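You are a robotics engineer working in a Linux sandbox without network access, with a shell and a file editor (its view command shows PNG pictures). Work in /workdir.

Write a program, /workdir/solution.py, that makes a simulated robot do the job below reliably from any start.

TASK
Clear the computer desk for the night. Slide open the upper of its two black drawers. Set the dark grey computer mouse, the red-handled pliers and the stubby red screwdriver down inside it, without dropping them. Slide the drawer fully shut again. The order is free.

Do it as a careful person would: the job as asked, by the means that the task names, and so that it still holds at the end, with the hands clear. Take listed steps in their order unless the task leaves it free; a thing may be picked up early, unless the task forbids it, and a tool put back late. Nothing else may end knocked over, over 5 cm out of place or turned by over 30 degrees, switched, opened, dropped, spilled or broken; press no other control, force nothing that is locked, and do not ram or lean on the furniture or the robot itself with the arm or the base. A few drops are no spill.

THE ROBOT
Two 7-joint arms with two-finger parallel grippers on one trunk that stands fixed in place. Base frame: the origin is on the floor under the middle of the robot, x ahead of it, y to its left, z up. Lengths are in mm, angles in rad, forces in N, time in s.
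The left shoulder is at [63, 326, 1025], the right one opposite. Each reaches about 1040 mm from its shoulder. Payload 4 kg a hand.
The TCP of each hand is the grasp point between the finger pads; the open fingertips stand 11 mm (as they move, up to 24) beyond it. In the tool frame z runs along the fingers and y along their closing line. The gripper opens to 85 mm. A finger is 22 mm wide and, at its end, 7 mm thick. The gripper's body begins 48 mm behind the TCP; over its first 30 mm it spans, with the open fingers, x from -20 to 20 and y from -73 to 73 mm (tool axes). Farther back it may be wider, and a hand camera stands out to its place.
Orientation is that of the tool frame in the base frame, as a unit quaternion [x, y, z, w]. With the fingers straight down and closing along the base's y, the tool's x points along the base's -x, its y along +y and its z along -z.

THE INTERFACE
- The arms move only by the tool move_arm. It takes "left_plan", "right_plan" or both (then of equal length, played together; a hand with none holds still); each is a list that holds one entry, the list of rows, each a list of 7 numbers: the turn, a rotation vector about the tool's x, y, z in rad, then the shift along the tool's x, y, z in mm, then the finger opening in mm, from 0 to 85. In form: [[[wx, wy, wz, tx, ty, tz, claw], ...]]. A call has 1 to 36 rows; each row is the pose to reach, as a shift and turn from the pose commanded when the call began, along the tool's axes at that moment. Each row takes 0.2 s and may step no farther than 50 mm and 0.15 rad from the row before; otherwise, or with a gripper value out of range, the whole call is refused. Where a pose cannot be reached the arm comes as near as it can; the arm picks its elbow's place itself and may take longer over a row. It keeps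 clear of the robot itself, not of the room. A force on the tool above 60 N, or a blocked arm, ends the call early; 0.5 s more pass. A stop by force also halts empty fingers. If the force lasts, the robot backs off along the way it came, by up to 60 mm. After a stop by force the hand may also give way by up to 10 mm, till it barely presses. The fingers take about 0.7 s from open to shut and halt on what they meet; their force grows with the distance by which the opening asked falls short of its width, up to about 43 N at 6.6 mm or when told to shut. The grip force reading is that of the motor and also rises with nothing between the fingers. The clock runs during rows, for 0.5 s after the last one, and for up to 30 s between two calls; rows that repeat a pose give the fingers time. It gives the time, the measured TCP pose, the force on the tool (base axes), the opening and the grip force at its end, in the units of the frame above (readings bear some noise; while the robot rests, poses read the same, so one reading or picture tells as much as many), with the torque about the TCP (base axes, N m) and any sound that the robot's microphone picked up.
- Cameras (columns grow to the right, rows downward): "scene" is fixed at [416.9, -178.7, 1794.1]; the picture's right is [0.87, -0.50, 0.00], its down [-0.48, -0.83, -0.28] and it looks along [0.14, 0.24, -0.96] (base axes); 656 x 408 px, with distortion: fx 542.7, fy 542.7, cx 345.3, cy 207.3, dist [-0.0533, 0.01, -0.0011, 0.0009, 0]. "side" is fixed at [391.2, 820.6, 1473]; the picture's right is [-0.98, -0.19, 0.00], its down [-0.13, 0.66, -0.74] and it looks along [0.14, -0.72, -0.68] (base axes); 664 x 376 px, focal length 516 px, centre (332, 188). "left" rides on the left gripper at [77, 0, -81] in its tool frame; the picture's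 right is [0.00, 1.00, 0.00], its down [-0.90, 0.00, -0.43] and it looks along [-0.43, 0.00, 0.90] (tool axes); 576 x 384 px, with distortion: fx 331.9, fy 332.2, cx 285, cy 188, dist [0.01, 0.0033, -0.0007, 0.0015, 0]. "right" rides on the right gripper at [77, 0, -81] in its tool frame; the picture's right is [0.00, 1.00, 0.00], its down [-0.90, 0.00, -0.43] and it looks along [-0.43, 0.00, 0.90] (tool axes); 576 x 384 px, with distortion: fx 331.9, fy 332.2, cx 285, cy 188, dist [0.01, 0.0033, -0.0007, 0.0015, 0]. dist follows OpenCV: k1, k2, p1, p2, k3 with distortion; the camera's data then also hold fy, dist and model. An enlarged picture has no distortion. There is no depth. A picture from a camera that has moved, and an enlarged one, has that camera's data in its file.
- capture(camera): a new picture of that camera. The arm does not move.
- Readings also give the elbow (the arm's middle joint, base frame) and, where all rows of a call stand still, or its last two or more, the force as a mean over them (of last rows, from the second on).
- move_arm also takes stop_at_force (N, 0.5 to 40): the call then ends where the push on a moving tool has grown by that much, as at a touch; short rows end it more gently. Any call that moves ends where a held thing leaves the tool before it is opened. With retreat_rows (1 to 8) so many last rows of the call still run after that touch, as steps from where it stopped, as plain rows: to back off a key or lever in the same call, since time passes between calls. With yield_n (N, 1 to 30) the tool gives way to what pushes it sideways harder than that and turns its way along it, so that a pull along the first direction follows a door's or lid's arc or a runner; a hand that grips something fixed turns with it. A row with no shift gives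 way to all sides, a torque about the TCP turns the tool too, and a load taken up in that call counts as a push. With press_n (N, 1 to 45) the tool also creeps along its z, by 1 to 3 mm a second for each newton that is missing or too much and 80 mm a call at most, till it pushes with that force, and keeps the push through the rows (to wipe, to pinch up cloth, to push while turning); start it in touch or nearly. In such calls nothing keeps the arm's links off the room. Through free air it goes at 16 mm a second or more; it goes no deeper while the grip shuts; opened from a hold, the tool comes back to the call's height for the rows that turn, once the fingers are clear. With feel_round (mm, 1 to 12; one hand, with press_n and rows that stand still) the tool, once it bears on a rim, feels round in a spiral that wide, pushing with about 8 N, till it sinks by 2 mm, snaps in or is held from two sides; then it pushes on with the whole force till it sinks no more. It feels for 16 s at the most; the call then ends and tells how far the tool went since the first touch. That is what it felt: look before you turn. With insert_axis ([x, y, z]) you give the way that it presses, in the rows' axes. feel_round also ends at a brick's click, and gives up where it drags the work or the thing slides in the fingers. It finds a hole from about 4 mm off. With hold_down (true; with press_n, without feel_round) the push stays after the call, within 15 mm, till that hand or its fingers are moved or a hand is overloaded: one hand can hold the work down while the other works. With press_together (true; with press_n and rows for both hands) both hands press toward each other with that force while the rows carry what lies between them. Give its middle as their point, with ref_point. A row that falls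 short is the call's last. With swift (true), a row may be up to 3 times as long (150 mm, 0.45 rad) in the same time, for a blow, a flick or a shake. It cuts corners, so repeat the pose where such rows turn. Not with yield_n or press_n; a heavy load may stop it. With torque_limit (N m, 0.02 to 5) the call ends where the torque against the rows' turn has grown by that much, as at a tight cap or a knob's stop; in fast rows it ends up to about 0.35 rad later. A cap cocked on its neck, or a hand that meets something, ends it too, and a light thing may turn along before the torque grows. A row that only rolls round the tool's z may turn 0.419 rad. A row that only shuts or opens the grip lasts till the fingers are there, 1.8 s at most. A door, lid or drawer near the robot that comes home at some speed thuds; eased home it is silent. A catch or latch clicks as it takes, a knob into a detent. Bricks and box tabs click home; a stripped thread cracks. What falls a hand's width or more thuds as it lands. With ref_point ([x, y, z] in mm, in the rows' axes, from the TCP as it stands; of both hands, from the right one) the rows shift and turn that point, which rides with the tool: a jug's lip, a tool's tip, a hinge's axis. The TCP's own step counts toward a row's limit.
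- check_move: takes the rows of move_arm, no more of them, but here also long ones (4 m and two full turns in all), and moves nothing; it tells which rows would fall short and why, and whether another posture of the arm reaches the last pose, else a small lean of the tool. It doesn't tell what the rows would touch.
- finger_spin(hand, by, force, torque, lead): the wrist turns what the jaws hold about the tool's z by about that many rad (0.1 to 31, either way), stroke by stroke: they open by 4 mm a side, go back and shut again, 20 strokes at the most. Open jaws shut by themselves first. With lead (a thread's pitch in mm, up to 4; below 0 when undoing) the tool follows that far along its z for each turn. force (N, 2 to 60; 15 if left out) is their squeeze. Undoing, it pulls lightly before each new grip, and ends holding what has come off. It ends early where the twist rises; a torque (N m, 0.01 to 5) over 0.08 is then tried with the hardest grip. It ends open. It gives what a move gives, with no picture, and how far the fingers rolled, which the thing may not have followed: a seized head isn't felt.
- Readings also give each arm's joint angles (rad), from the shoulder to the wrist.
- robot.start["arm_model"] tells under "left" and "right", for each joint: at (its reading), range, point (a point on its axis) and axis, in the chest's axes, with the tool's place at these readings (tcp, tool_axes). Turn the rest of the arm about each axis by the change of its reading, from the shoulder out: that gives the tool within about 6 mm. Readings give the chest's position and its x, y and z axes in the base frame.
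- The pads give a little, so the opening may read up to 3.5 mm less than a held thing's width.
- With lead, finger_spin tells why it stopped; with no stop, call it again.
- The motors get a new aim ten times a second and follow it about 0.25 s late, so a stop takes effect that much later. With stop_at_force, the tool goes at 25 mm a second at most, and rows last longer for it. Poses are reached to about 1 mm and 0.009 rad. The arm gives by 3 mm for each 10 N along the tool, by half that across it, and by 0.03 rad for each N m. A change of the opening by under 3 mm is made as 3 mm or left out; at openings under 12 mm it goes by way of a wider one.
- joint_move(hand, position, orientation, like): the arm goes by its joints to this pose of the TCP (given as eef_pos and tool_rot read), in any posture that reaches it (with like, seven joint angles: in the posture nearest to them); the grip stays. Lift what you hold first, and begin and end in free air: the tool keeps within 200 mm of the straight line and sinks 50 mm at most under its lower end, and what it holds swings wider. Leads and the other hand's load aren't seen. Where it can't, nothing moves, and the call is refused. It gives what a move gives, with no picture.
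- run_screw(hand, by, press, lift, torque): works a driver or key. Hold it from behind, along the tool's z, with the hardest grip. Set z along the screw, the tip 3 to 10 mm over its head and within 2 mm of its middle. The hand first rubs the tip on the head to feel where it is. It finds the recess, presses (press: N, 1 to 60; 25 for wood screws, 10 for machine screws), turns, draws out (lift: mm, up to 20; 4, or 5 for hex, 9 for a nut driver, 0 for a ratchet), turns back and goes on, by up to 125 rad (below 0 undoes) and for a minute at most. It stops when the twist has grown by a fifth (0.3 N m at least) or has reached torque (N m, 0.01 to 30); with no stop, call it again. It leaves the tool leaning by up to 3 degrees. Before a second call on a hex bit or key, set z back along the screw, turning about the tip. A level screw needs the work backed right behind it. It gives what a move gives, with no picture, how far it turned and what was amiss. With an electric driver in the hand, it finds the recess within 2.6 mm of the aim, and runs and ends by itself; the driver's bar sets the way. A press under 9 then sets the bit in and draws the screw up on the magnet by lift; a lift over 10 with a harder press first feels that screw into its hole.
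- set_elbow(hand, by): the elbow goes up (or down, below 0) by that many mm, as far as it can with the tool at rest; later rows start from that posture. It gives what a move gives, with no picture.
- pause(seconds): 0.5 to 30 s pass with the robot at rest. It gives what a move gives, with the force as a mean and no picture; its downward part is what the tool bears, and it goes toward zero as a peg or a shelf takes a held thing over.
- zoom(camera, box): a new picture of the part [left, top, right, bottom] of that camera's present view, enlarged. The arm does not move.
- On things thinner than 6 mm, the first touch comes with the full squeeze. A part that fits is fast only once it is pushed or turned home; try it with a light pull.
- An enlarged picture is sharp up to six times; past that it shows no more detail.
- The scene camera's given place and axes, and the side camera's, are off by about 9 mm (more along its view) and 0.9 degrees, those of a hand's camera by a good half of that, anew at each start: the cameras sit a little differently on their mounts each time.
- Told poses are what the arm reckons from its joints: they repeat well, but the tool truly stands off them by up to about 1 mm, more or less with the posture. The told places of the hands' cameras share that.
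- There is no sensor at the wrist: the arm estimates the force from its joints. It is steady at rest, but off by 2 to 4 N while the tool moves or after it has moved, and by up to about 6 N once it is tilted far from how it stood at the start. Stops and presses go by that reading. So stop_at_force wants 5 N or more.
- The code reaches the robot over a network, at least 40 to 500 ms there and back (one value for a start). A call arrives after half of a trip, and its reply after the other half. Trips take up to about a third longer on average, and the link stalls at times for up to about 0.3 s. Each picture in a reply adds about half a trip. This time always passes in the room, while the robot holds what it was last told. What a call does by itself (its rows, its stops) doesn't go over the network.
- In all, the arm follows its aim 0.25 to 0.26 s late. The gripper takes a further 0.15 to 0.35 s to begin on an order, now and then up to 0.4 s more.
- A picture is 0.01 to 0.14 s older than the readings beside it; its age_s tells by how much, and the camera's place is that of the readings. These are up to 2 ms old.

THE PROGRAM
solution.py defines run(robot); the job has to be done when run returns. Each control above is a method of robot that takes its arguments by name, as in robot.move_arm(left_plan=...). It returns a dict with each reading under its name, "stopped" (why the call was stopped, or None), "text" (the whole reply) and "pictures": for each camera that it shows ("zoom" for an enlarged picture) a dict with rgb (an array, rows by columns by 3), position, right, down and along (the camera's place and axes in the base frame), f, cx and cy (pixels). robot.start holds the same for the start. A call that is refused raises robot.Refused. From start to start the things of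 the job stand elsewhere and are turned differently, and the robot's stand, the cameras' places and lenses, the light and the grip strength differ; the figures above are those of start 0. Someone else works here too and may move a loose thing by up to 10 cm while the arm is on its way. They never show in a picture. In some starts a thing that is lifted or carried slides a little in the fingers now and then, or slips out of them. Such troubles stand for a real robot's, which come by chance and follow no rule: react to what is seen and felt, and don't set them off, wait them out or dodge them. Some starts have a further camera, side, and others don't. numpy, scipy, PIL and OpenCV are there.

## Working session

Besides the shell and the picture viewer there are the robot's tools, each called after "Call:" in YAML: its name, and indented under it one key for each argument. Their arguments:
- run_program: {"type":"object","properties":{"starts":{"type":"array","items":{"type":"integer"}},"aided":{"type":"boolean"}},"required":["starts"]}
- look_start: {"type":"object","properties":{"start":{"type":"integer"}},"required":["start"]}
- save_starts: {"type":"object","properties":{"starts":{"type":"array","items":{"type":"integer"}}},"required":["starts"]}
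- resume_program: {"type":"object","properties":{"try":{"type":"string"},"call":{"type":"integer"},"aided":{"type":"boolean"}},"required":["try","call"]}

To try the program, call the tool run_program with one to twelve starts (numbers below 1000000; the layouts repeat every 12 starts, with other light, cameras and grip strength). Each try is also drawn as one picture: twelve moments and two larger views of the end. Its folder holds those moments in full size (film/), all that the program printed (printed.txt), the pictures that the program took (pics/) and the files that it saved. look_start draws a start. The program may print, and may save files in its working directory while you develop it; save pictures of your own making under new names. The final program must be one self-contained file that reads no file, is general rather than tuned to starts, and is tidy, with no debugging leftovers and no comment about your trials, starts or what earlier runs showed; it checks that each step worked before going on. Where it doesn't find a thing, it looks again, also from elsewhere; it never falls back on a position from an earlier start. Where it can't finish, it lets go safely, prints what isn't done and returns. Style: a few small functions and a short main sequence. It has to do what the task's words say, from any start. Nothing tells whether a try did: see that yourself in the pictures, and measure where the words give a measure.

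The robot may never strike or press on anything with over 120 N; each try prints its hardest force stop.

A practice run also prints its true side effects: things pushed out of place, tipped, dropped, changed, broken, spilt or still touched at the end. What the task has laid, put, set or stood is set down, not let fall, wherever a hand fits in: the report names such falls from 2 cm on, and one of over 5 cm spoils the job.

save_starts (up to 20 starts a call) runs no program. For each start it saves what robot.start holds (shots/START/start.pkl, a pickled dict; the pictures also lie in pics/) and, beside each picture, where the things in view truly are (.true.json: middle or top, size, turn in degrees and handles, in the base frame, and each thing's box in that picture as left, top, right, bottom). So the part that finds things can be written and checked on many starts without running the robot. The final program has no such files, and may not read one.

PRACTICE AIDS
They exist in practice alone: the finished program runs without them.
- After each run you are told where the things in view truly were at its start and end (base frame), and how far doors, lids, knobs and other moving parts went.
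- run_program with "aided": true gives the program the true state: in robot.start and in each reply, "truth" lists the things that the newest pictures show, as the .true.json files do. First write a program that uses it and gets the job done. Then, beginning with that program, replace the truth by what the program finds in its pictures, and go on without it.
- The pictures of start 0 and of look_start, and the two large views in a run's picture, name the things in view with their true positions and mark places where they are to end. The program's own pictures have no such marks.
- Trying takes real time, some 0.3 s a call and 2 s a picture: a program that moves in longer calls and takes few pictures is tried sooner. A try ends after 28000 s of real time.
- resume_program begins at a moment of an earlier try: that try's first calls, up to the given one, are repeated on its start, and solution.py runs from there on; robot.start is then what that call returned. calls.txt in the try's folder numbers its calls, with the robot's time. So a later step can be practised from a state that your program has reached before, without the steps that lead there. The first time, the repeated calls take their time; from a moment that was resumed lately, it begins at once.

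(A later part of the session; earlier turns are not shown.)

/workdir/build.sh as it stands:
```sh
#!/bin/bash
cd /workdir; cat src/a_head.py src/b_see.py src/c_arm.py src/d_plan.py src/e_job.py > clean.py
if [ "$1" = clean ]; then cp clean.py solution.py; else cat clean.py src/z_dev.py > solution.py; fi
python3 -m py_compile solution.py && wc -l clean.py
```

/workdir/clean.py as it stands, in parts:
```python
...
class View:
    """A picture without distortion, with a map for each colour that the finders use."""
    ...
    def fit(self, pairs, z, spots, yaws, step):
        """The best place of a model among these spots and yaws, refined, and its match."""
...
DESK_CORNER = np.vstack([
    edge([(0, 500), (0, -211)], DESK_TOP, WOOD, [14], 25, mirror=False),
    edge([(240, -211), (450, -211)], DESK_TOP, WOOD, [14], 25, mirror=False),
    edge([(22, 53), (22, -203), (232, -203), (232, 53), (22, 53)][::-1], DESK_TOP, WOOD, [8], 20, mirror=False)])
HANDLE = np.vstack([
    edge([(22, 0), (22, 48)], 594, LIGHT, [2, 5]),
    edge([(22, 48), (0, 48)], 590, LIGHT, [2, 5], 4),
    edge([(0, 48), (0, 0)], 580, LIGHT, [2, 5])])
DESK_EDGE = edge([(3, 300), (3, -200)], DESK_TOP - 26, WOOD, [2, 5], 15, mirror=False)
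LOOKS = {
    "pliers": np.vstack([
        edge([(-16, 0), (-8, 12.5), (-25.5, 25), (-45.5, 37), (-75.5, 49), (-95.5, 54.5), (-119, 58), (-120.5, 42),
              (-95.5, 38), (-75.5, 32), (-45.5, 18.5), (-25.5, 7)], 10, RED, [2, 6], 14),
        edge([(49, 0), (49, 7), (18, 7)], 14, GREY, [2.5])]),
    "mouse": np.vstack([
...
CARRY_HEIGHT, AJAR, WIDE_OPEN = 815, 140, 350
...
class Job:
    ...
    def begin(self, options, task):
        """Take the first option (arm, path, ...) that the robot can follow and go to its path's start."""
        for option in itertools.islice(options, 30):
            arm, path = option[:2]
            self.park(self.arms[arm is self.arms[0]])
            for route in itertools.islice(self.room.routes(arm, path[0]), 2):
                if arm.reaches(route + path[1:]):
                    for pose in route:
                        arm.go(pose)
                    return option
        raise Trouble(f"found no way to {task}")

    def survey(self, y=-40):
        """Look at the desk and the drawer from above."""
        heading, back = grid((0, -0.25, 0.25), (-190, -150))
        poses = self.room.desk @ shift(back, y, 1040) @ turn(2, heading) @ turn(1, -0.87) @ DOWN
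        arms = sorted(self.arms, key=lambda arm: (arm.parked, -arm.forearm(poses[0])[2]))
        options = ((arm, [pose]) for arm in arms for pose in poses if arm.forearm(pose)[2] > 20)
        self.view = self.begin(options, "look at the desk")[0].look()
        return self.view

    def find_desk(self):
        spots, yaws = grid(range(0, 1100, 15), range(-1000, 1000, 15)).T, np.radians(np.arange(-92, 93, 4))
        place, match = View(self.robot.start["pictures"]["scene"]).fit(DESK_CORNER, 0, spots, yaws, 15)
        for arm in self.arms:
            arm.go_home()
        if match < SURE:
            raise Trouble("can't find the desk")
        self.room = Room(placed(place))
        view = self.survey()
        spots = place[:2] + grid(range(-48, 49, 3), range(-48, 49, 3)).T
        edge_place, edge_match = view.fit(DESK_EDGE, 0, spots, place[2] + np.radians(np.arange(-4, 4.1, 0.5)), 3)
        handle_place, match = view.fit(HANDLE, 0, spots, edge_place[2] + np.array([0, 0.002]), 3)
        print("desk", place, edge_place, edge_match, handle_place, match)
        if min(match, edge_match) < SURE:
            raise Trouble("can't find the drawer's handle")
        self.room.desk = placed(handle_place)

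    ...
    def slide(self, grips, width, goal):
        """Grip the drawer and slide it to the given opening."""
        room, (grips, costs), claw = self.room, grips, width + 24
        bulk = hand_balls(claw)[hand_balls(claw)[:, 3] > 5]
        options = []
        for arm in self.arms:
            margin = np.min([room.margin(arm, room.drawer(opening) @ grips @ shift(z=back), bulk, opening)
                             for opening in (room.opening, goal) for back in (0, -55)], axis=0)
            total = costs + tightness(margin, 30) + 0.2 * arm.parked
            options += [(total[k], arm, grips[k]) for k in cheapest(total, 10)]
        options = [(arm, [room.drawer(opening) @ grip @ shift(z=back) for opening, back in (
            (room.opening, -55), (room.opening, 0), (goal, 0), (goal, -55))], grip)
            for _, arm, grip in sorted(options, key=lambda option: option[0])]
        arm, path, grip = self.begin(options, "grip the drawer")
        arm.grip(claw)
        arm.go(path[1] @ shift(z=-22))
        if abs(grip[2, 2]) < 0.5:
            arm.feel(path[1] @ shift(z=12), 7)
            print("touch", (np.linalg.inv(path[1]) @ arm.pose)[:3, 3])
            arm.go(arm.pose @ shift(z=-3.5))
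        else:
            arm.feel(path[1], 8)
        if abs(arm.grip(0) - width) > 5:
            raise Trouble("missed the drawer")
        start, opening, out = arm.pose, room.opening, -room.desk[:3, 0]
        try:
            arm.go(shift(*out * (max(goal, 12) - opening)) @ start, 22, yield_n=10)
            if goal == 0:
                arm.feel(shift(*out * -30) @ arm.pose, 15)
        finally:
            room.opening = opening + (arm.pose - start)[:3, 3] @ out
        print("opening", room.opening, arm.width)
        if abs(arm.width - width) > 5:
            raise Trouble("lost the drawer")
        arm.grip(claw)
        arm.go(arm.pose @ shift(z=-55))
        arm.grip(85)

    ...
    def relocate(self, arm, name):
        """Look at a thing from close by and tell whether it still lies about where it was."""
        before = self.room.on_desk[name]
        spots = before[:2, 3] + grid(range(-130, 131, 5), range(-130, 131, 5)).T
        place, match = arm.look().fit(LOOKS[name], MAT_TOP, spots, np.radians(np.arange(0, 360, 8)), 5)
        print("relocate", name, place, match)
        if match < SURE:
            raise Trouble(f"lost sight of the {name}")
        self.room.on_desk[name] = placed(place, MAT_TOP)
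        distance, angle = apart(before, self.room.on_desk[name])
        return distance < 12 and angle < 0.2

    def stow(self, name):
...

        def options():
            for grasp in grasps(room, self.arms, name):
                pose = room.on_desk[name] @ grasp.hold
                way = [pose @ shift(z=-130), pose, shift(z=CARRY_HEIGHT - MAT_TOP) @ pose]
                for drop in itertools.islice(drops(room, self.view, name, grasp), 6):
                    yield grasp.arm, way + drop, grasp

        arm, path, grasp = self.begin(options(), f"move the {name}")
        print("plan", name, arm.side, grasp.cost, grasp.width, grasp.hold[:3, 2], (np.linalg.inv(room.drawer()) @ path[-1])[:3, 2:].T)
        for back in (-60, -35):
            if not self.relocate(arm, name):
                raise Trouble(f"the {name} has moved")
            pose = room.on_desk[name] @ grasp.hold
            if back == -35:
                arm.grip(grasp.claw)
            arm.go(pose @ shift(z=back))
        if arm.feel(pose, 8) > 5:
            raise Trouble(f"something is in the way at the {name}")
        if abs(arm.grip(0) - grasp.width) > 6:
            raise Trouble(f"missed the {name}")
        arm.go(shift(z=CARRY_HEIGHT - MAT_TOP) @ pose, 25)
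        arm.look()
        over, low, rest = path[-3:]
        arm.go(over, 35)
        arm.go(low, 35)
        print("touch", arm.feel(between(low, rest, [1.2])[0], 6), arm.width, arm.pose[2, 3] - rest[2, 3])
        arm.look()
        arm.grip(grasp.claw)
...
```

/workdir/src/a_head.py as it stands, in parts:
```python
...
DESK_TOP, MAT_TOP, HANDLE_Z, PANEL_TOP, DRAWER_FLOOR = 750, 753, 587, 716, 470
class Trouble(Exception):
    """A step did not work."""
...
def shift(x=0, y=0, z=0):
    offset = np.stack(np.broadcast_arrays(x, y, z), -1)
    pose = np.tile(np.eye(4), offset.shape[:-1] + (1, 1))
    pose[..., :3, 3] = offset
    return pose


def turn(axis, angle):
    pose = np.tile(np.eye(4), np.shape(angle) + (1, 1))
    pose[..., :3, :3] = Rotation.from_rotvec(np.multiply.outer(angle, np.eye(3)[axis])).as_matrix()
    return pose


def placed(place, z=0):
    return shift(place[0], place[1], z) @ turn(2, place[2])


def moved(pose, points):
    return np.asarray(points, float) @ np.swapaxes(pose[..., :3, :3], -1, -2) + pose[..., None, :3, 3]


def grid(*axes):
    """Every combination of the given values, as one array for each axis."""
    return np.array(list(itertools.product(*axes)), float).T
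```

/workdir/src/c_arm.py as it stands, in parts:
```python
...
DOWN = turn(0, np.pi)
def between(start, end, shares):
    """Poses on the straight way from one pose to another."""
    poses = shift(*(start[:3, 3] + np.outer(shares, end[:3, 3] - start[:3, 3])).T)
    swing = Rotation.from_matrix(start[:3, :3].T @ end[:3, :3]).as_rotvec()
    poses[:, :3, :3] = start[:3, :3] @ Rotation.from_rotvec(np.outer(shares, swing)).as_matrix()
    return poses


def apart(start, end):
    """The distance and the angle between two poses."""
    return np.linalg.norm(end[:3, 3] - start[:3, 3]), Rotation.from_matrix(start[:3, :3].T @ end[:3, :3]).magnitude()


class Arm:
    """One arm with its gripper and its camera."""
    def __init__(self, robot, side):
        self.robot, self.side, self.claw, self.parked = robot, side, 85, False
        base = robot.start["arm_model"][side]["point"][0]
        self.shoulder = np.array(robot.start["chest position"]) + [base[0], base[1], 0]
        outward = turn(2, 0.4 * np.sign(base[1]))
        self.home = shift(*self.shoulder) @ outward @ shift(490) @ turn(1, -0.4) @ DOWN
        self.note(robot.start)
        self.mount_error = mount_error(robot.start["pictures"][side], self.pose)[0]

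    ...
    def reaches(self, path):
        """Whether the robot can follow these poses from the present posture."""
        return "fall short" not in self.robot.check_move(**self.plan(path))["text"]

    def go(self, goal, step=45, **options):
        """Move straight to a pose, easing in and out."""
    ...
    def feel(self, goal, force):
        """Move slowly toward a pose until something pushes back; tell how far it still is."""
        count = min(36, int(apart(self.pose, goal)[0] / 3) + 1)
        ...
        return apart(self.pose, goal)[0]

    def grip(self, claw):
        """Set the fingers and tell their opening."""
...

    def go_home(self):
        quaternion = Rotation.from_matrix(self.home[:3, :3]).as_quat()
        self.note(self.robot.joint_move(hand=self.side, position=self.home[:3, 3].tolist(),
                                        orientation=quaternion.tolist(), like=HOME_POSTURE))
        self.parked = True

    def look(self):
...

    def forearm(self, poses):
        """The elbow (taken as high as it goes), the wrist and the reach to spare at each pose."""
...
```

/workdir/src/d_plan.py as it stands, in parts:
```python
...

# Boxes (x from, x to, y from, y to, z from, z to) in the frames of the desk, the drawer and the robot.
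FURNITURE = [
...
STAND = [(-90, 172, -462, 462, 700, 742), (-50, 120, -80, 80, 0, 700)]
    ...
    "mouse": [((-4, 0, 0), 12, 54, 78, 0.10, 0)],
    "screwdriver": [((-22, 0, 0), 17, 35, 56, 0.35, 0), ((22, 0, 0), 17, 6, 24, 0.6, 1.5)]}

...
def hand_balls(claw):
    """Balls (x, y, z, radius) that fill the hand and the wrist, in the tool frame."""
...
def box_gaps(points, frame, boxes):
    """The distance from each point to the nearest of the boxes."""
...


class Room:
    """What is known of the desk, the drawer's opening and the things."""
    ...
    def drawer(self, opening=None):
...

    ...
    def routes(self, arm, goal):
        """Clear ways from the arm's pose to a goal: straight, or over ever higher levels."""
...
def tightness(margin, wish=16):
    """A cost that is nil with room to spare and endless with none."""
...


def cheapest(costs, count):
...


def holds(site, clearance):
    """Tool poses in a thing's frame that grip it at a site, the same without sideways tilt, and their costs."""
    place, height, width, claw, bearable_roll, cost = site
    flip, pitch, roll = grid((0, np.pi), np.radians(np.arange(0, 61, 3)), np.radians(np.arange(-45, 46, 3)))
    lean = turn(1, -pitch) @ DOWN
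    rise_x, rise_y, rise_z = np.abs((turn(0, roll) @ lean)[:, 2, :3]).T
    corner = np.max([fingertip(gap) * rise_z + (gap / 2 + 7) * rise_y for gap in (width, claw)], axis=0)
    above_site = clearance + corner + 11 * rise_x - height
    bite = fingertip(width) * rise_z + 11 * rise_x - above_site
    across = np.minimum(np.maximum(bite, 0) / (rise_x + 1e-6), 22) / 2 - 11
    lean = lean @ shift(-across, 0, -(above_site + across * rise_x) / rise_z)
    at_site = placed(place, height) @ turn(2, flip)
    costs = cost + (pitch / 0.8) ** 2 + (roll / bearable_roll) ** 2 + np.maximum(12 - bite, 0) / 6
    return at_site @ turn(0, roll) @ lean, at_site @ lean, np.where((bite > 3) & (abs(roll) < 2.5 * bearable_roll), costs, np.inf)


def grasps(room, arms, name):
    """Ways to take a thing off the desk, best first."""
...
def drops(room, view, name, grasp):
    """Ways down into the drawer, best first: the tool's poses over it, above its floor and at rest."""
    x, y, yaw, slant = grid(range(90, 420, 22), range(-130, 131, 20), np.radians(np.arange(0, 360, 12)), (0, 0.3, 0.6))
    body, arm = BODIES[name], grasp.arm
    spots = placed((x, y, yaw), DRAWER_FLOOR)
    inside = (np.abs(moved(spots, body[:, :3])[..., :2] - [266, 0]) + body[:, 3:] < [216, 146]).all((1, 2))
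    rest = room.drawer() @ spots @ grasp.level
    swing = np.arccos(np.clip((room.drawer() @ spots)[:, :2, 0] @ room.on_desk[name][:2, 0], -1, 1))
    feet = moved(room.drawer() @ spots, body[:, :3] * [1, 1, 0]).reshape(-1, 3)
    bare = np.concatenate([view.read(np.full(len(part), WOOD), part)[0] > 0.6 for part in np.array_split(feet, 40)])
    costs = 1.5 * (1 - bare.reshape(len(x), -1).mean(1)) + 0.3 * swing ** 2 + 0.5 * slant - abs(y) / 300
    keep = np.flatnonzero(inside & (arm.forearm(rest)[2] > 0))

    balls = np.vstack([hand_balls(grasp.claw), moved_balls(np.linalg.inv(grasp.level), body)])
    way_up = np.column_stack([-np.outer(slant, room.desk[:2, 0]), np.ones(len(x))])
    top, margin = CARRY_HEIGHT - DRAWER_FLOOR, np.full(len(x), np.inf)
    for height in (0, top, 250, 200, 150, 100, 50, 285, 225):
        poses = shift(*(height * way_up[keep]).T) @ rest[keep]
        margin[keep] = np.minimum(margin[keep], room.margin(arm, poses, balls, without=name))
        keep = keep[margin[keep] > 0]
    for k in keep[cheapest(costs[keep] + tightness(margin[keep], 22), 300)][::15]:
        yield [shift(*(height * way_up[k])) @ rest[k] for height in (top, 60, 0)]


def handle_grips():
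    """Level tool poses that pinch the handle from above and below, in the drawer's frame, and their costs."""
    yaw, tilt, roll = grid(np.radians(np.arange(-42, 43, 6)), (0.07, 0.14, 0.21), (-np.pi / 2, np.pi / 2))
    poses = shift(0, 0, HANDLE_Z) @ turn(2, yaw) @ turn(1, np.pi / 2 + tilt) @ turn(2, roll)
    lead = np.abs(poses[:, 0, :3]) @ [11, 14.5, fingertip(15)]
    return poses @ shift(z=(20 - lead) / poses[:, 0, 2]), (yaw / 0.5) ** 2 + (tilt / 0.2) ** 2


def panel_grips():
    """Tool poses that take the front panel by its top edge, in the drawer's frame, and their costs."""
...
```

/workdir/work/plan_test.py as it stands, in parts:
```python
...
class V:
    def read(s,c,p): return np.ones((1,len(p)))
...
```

View /workdir/work/v.png

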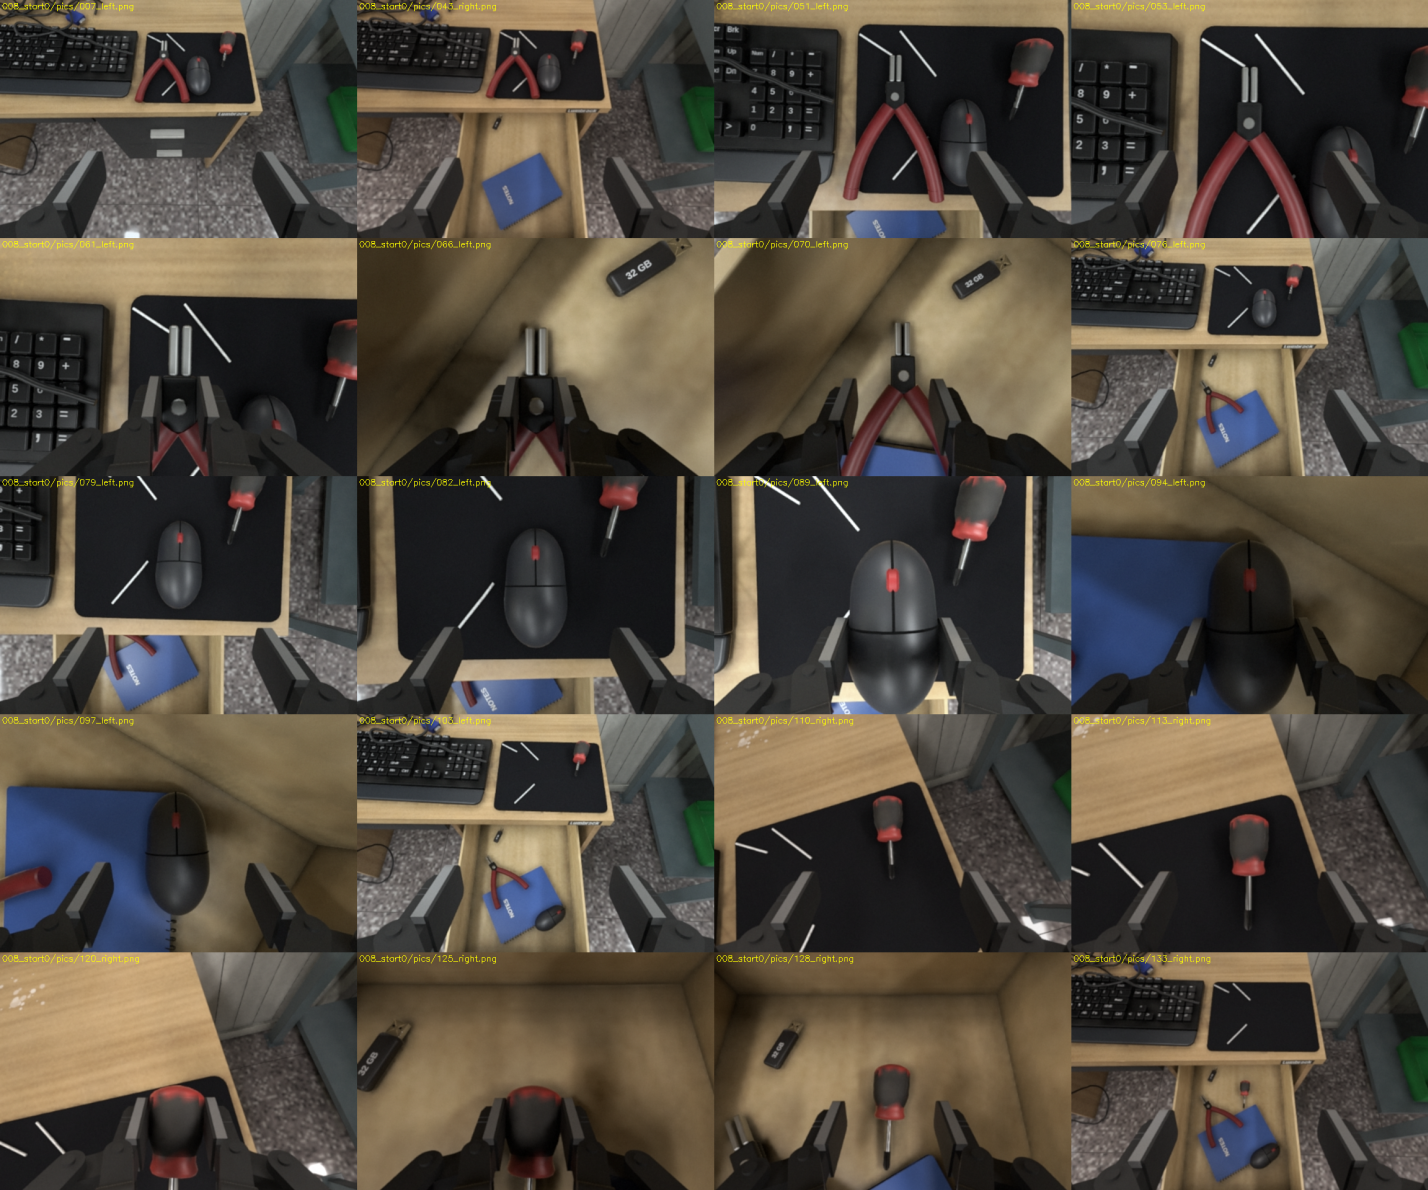

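View /workdir/work/v2.png

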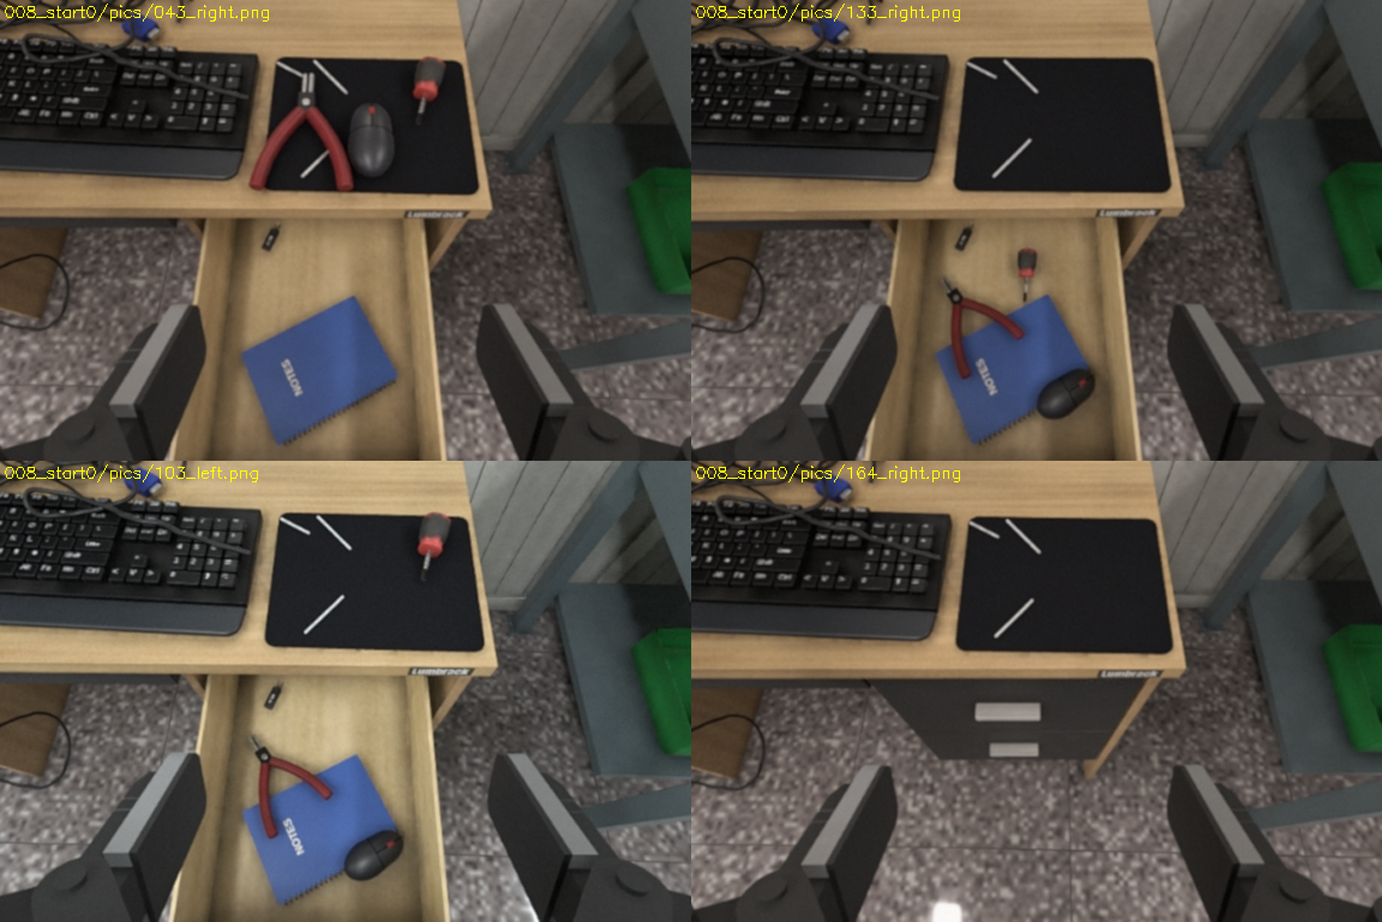

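```bash
cd /workdir && cp -r src src_v1 && cat > src/e_job.py <<'EOF'

# ---------------------------------------------------------------- the job

AJAR, WIDE_OPEN = 140, 350
SURE = 0.5
ALL_YAWS = np.radians(np.arange(0, 360, 8))

# Where a hand looks from: x and y in the desk's frame, and its lean from straight down.
VIEWPOINTS = [(-190, -40, 0.87), (-200, 0, 0.4), (-60, -90, 0.7), (-60, 150, 0.7)]


def spots_in(frame, xs, ys):
    return moved(frame, grid(xs, ys, [0]).T)[:, :2]


class Job:
    """The steps of the job. Each one checks its outcome and raises Trouble with the hand clear."""

    def __init__(self, robot):
        self.robot, self.arms = robot, [Arm(robot, "left"), Arm(robot, "right")]
        self.room = self.view = None

    def attempt(self, step, *arguments, tries=3):
        for _ in range(tries):
            try:
                step(*arguments)
                return True
            except (Trouble, self.robot.Refused) as trouble:
                print(f"{step.__name__}: {trouble}")
        return False

    def park(self, arm):
        if arm.parked:
            return
        route = next((path for path in self.room.routes(arm, arm.home) if arm.reaches(path)), None)
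        for pose in route or [shift(z=max(0, 930 - arm.pose[2, 3])) @ arm.pose]:
            arm.go(pose)
        arm.go_home()

    def begin(self, options, task):
        """Take the first option (arm, path, ...) that the robot can follow and go to its path's start."""
        for option in itertools.islice(options, 30):
            arm, path = option[:2]
            self.park(self.arms[arm is self.arms[0]])
            for route in itertools.islice(self.room.routes(arm, path[0]), 2):
                if arm.reaches(route + path[1:]):
                    for pose in route:
                        arm.go(pose)
                    return option
        raise Trouble(f"found no way to {task}")

    def survey(self, x, y, lean):
        """Look at the desk and the drawer from above."""
        heading, nearer = grid((0, -0.25, 0.25), (0, 40))
        poses = self.room.desk @ shift(x + nearer, y, 1040) @ turn(2, heading) @ turn(1, -lean) @ DOWN
        arms = sorted(self.arms, key=lambda arm: (arm.parked, -arm.forearm(poses[0])[2]))
        options = ((arm, [pose]) for arm in arms for pose in poses if arm.forearm(pose)[2] > 20)
        return self.begin(options, "look at the desk")[0].look()

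    def overviews(self):
        """Views of the room, by the fixed camera and then by the hands."""
        for arm in self.arms:
            arm.go_home()
        yield View(self.robot.start["pictures"]["scene"])
        yield View(self.robot.capture(camera="scene")["pictures"]["scene"])
        for arm in self.arms:
            for heading in (0, -0.6 * np.sign(arm.shoulder[1])):
                arm.go(shift(*arm.shoulder) @ turn(2, heading) @ shift(*-arm.shoulder) @ arm.home @ turn(1, 0.6))
                yield arm.look()
            arm.go_home()

    def find_desk(self):
        spots, yaws = grid(range(0, 1100, 15), range(-1000, 1000, 15)).T, np.radians(np.arange(-92, 93, 4))
        for view in self.overviews():
            place, match = view.fit(DESK_CORNER, 0, spots, yaws, 15)
            print("DBG desk", place, match)
            if match > SURE:
                self.room = Room(placed(place))
                return
        raise Trouble("can't find the desk")

    def find_handle(self):
        """Set the desk's frame exactly, by its front edge and the upper handle."""
        room, near = self.room, range(-48, 49, 3)
        spots, yaws = spots_in(room.desk, near, near), heading(room.desk) + np.radians(np.arange(-4, 4.1, 0.5))
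        for y in (-40, 40, -120):
            view = self.survey(-190, y, 0.87)
            (*_, yaw), edge_match = view.fit(DESK_EDGE, 0, spots, yaws, 3)
            place, match = view.fit(HANDLE, 0, spots, [yaw, yaw + 0.002], 3)
            print("DBG handle", place, edge_match, match)
            if min(match, edge_match) > SURE:
                room.desk = placed(place)
                return self.note_things(view)
        raise Trouble("can't find the drawer's handle")

    def measure_opening(self):
        room, yaw = self.room, heading(self.room.desk)
        spots = spots_in(room.desk, range(-240, 10, 3), [0])
        for viewpoint in VIEWPOINTS[:2]:
            place, match = self.survey(*viewpoint).fit(HANDLE, 0, spots, [yaw, yaw + 0.002], 3)
            print("DBG opening", (room.desk[:2, 3] - place[:2]) @ room.desk[:2, 0], match)
            if match > SURE:
                room.opening = (room.desk[:2, 3] - place[:2]) @ room.desk[:2, 0]
                return
        raise Trouble("can't see the drawer's handle")

    def note_things(self, view):
        """Note where the things lie on the desk, and tell which of them the view shows there."""
        room, seen = self.room, []
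        for name in LOOKS.keys() - room.in_drawer.keys():
            place, match = view.fit(LOOKS[name], MAT_TOP, spots_in(room.desk, range(0, 420, 6), range(-230, 400, 6)), ALL_YAWS, 6)
            print("DBG on desk", name, place, match)
            if match > SURE:
                room.on_desk[name] = placed(place, MAT_TOP)
                seen.append(name)
        return seen

    def seen_in_drawer(self, view, name, spots):
        place, match = view.fit(LOOKS[name], DRAWER_FLOOR + 5, spots, ALL_YAWS, 6)
        print("DBG in drawer", name, place, match)
        if match > SURE:
            self.room.in_drawer[name] = np.linalg.inv(self.room.drawer()) @ placed(place, DRAWER_FLOOR + 5)
            self.room.on_desk.pop(name, None)
        return match > SURE

    def find(self, name):
        """Look for a thing on the desk and in the drawer, from one viewpoint after another."""
        floor = spots_in(self.room.drawer(), range(50, 490, 6), range(-150, 151, 6))
        for viewpoint in VIEWPOINTS:
            view = self.survey(*viewpoint)
            self.view = view if viewpoint is VIEWPOINTS[0] else self.view
            if name in self.note_things(view) or self.seen_in_drawer(view, name, floor):
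                return
        raise Trouble(f"can't find the {name}")

    def reach_drawer(self, grips, costs, claw, goal):
        """Bring a hand before the best of the grips that lets it slide the drawer to the goal."""
        room, options = self.room, []
        bulk = hand_balls(claw)[hand_balls(claw)[:, 3] > 5]
        stages = [(room.opening, -55), (room.opening, 0), (goal, 0), (goal, -55)]
        for arm in self.arms:
            paths = [room.drawer(opening) @ grips @ shift(z=back) for opening, back in stages]
            margin = np.min([room.margin(arm, poses, bulk, stage[0]) for poses, stage in zip(paths, stages)], axis=0)
            total = costs + tightness(margin, 30) + 0.2 * arm.parked
            options += [(arm, [poses[k] for poses in paths], total[k]) for k in cheapest(total, 10)]
        arm, path, _ = self.begin(sorted(options, key=lambda option: option[2]), "grip the drawer")
        return arm, path[1]

    def slide(self, grips, width, goal):
        """Grip the drawer and slide it to the given opening."""
        room, claw, outward = self.room, width + 24, -self.room.desk[:3, 0]
        arm, pose = self.reach_drawer(*grips, claw, goal)
        try:
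            arm.grip(claw)
            if abs(pose[2, 2]) < 0.5:
                arm.feel(pose @ shift(z=12), 7)
                print("DBG touch", (np.linalg.inv(pose) @ arm.pose)[:3, 3])
                arm.go(arm.pose @ shift(z=-3.5))
            else:
                arm.feel(pose, 8)
            if apart(arm.pose, pose)[0] > 12 or abs(arm.grip(0) - width) > 5:
                raise Trouble("missed the drawer")
            start, opening = arm.pose, room.opening
            try:
                arm.go(shift(*outward * (max(goal, 12) - opening)) @ start, 22, yield_n=10)
                if goal == 0:
                    arm.feel(shift(*outward * -35) @ arm.pose, 25 if opening > 20 else 40)
            finally:
                room.opening = opening + (arm.pose - start)[:3, 3] @ outward
            print("DBG slid", room.opening, arm.width)
            if abs(arm.width - width) > 5:
                raise Trouble("lost the drawer")
        finally:
            arm.let_go(claw, [arm.pose @ shift(z=-55)])

    def open_drawer(self):
        room = self.room
        corners = np.array([(22, y, 710) for y in range(-186, 187, 31)])
        widest = max(opening for opening in range(AJAR, WIDE_OPEN + 1, 5)
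                     if box_gaps(moved(room.drawer(opening), corners), np.eye(4), STAND).min() > 15)
        if 0 < room.opening < 200:
            self.measure_opening()
        if room.opening < AJAR - 30:
            self.slide(handle_grips(), 15, AJAR)
        self.slide(panel_grips(), 18, widest)

    def shut_drawer(self):
        if self.room.opening > AJAR + 30:
            self.slide(panel_grips(), 18, AJAR)
        try:
            self.slide(handle_grips(), 15, 0)
        finally:
            self.measure_opening()
        if self.room.opening > 4:
            raise Trouble("the drawer is still ajar")

    def relocate(self, arm, name):
        """Look at a thing from close by; it has to lie about where it was."""
        before = self.room.on_desk[name]
        spots = spots_in(before, range(-130, 131, 5), range(-130, 131, 5))
        place, match = arm.look().fit(LOOKS[name], MAT_TOP, spots, ALL_YAWS, 5)
        print("DBG relocate", name, place, match)
        if match < SURE:
            raise Trouble(f"lost sight of the {name}")
        self.room.on_desk[name] = placed(place, MAT_TOP)
        distance, angle = apart(before, self.room.on_desk[name])
        if distance > 14 or angle > 0.2:
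            raise Trouble(f"the {name} has moved")
        return self.room.on_desk[name]

    def pick(self, name, grasp):
        arm = grasp.arm
        arm.go(self.relocate(arm, name) @ grasp.hold @ shift(z=-60))
        pose = self.relocate(arm, name) @ grasp.hold
        try:
            arm.grip(grasp.claw)
            arm.go(pose @ shift(z=-55))
            if arm.feel(pose, 8) > 5:
                raise Trouble(f"something is in the way at the {name}")
            if abs(arm.grip(0) - grasp.width) > 4:
                raise Trouble(f"missed the {name}")
        except Trouble:
            arm.let_go(grasp.claw, [pose @ shift(z=-60)])
            raise

    def carry(self, grasp, way, drop):
        """Take what the hand holds along a way and set it down; if that fails, put it back."""
        arm, (over, low, rest) = grasp.arm, drop
        origin, trail = arm.pose, []
        try:
            for pose in way + [over, low]:
                trail.insert(0, arm.pose)
                arm.go(pose, 35)
                arm.look()
            arm.set_down(rest)
        except Trouble:
            if arm.holding():
                for pose in trail[:-1]:
                    arm.go(pose, 35)
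                arm.set_down(origin)
                arm.let_go(grasp.claw, [way[0]])
            else:
                arm.let_go(grasp.claw, [over] if arm.pose[2, 3] < over[2, 3] - 70 else [])
            raise
        arm.let_go(grasp.claw, [low, over])

    def stow(self, name):
        room = self.room
        self.find(name)
        if name in room.in_drawer:
            return
        arm, path, grasp = self.begin(transfers(room, self.arms, self.view, name), f"move the {name}")
        print("DBG plan", name, arm.side, grasp.cost, grasp.width, grasp.hold[:3, 2], (np.linalg.inv(room.drawer()) @ path[-1])[:3, 2:].T)
        self.pick(name, grasp)
        self.carry(grasp, [shift(z=CARRY_HEIGHT - MAT_TOP) @ arm.pose, path[-4]], path[-3:])
        near = range(-48, 49, 6)
        if not self.seen_in_drawer(arm.look(), name, spots_in(path[-1] @ np.linalg.inv(grasp.level), near, near)):
            print("DBG unconfirmed", name)
            room.in_drawer[name] = np.linalg.inv(room.drawer()) @ path[-1] @ np.linalg.inv(grasp.level)
            del room.on_desk[name]


def run(robot):
    job, undone = Job(robot), [f"put the {name} into the drawer" for name in LOOKS]
    if job.attempt(job.find_desk) and job.attempt(job.find_handle):
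        if job.attempt(job.open_drawer):
            for name in 2 * list(LOOKS):
                if name not in job.room.in_drawer and job.attempt(job.stow, name):
                    undone.remove(f"put the {name} into the drawer")
        job.attempt(job.survey, *VIEWPOINTS[0])
        if not job.attempt(job.shut_drawer):
            undone.append("shut the drawer")
        for arm in job.arms:
            job.attempt(job.park, arm)
    print("Not done: " + "; ".join(undone) if undone else "Done.")
EOF
python3 - <<'EOF'
import re
p='/workdir/src/c_arm.py'; s=open(p).read()
s=s.replace('''    def go_home(self):''','''    def holding(self):
        return self.claw == 0 and self.width > 2.5

    def set_down(self, rest):
        """Lower what the hand holds until it bears; a touch well above its resting pose is tried again."""
        beyond = between(self.pose, rest, [1 + 12 / apart(self.pose, rest)[0]])[0]
        for force, height in ((6, 18), (10, 35)):
            self.feel(beyond, force)
            print("DBG set down", self.pose[2, 3] - rest[2, 3], self.width)
            if not self.holding():
                raise Trouble("the load slipped out")
            if self.pose[2, 3] - rest[2, 3] < height:
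                return
        raise Trouble("something is in the way of the load")

    def let_go(self, claw, way_out):
        self.grip(claw)
        for pose in way_out:
            self.go(pose, 35)
        self.grip(85)

    def go_home(self):''')
open(p,'w').write(s)
p='/workdir/src/a_head.py'; s=open(p).read()
s=s.replace('''def grid(''','''def heading(pose):
    return np.arctan2(pose[1, 0], pose[0, 0])


def grid(''')
open(p,'w').write(s)
p='/workdir/src/e_job.py'; s=open(p).read()
s=s.replace("heading, nearer = grid","yaw, nearer = grid").replace("turn(2, heading) @ turn(1, -lean)","turn(2, yaw) @ turn(1, -lean)").replace("for heading in (0, -0.6","for yaw in (0, -0.6").replace("turn(2, heading) @ shift(*-arm","turn(2, yaw) @ shift(*-arm")
open(p,'w').write(s)
p='/workdir/src/d_plan.py'; s=open(p).read()
s=s.replace('''def handle_grips():''','''def transfers(room, arms, view, name):
    """Whole moves of a thing into the drawer, best first; it stays over the desk or the drawer."""
    for grasp in grasps(room, arms, name):
        pose = room.on_desk[name] @ grasp.hold
        lifted = shift(z=CARRY_HEIGHT - MAT_TOP) @ pose
        for drop in itertools.islice(drops(room, view, name, grasp), 6):
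            midway = between(lifted, drop[0], [0.3])[0]
            midway[:2, 3] = moved(room.desk, [(50, 0, 0)])[0, :2]
            yield grasp.arm, [pose @ shift(z=-130), pose, lifted, midway] + drop, grasp


def handle_grips():''')
s=s.replace("# Boxes (x from","CARRY_HEIGHT = 815\n\n# Boxes (x from")
s=s.replace('''    costs = 1.5 * (1 - bare.reshape(len(x), -1).mean(1)) + 0.3 * swing ** 2 + 0.5 * slant - abs(y) / 300''','''    bare = bare.reshape(len(x), -1).mean(1)
    costs = (1 - bare) * (0.6 + 5 * bare) + 0.3 * swing ** 2 + 0.5 * slant - abs(y) / 400''')
s=s.replace("((22, 0, 0), 17, 6, 24, 0.6, 1.5)","((24, 0, 0), 17, 6, 17, 0.6, 1.5)")
s=s.replace("np.radians(np.arange(-45, 46, 3)))","np.radians(np.arange(-54, 55, 3)))")
open(p,'w').write(s)
EOF
./build.sh && python3 work/plan_test.py 3 8 9 10 7
```

```text
739 clean.py
3 plier l c=2.09 w=21 tilt=48 roll=0 0.1s 0.3s rest [348. -87. 497.] z [ 0.68 -0.3  -0.67] slant 0.3
3 mouse r c=1.10 w=54 tilt=27 roll=0 0.0s 0.6s rest [236.  66. 498.] z [ 0.41  0.18 -0.89] slant 0.0
3 screw r c=4.66 w=6 tilt=45 roll=42 0.0s 0.9s rest [188. -53. 508.] z [ 0.15  0.27 -0.95] slant 0.0
8 plier l c=1.76 w=21 tilt=42 roll=0 0.1s 0.5s rest [284. -87. 498.] z [ 0.54 -0.39 -0.74] slant 0.0
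8 mouse r c=1.27 w=54 tilt=33 roll=0 0.0s 0.4s rest [258.  85. 498.] z [ 0.44  0.32 -0.84] slant 0.0
8 screw l c=1.75 w=35 tilt=60 roll=-3 0.0s 0.2s rest [374. -73. 495.] z [ 0.7  -0.51 -0.5 ] slant 0.6
9 plier l c=1.64 w=21 tilt=39 roll=0 0.1s 0.6s rest [285. -87. 498.] z [ 0.51 -0.37 -0.78] slant 0.0
9 mouse l c=1.27 w=54 tilt=33 roll=0 0.0s 0.5s rest [258.  85. 498.] z [ 0.44  0.32 -0.84] slant 0.0
9 screw r c=3.70 w=6 tilt=35 roll=33 0.0s 0.4s rest [153.  42. 506.] z [ 0.02  0.21 -0.98] slant 0.0
10 plier l c=1.43 w=21 tilt=33 roll=0 0.1s 0.8s rest [263. -69. 499.] z [ 0.5  -0.22 -0.84] slant 0.0
10 mouse r c=0.96 w=54 tilt=21 roll=0 0.0s 0.6s rest [257.  50. 498.] z [ 0.36 -0.   -0.93] slant 0.0
10 screw r c=2.43 w=35 tilt=24 roll=21 0.1s 0.5s rest [132.  48. 507.] z [-0.02  0.21 -0.98] slant 0.0
7 plier l c=1.02 w=21 tilt=15 roll=0 0.1s 0.6s rest [169. -50. 499.] z [ 0.26 -0.   -0.97] slant 0.0
7 mouse l c=0.75 w=54 tilt=0 roll=0 0.0s 0.9s rest [152.  50. 495.] z [ 0. -0. -1.] slant 0.0
7 screw l c=0.00 w=35 tilt=0 roll=0 0.2s 0.6s rest [248.  57. 496.] z [-0.  0. -1.] slant 0.0
```

```bash
cd /workdir && cat > src/z_dev.py <<'EOF'


# ---- development wrapper
_run = run
class _Log:
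    def __init__(s, robot): s._r = robot; s.start = robot.start; s.Refused = robot.Refused; s.n = 0; s.hist = []; s.f = open('log.txt', 'w')
    def __getattr__(s, k):
        f = getattr(s._r, k)
        def g(**kw):
            import pickle
            s.n += 1
            r = f(**kw)
            side = kw.get('hand') or ('left' if 'left_plan' in kw else 'right')
            if k in ('move_arm', 'joint_move'):
                o = {a[:4]: b for a, b in kw.items() if a in ('stop_at_force', 'yield_n', 'press_n')}
                extra = [l for l in r['text'].split('\n') if not l.startswith(('left', 'right', 't:', 'chest', 'stopped'))]
                st = (r['stopped'] or '').replace('the force on the tool changed by as much as was asked', 'TOUCH').split('; the commanded')[0]
                _print(f"  #{s.n} {k[:4]} {side[0]} t={r['t']:.0f} p={np.round(r[side+'_eef_pos']).astype(int).tolist()} F={r[side+'_ft_force']} w={r[side+'_grip_width']} g={r[side+'_grasp_force']} q={np.round(r[side+'_joint angles'],1).tolist()} {o or ''} {st} {extra or ''}", file=s.f, flush=True)
                s.hist.append((s.n, side, {a: b for a, b in r.items() if a != 'pictures'}))
            elif k == 'check_move':
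                if 'fall short' in r['text']: _print(f"  #{s.n} check", r['text'][:220], file=s.f, flush=True)
            else:
                _print(f"  #{s.n} {k} {kw}", file=s.f, flush=True)
                room = _JOB[0].room
                for c, p in r['pictures'].items():
                    pickle.dump(dict(pic=p, truth=r.get('truth'), arms={a.side: (a.pose, a.mount_error, a.width) for a in _JOB[0].arms},
                                     desk=room and room.desk, opening=room and room.opening), open(f'c{s.n:03d}_{c}.pkl', 'wb'))
            return r
        return g
_JOB = []
_init = Job.__init__
def _init2(self, *a):
    _JOB.append(self); _init(self, *a); print('DBG mount', [a.mount_error for a in self.arms])
Job.__init__ = _init2
_print = print
def run(robot):
    global print
    np.set_printoptions(precision=2, suppress=True, linewidth=200)
    import time, pickle; t = time.process_time(); log = _Log(robot)
    def print(*a):
        _print(*a, file=log.f, flush=True)
        if not str(a[0]).startswith('DBG'): _print(f'#{log.n}', *a)
    try: _run(log)
    finally:
        print('cpu', round(time.process_time() - t)); pickle.dump(log.hist, open('hist.pkl', 'wb'))
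EOF
./build.sh
```

```text
739 clean.py
```

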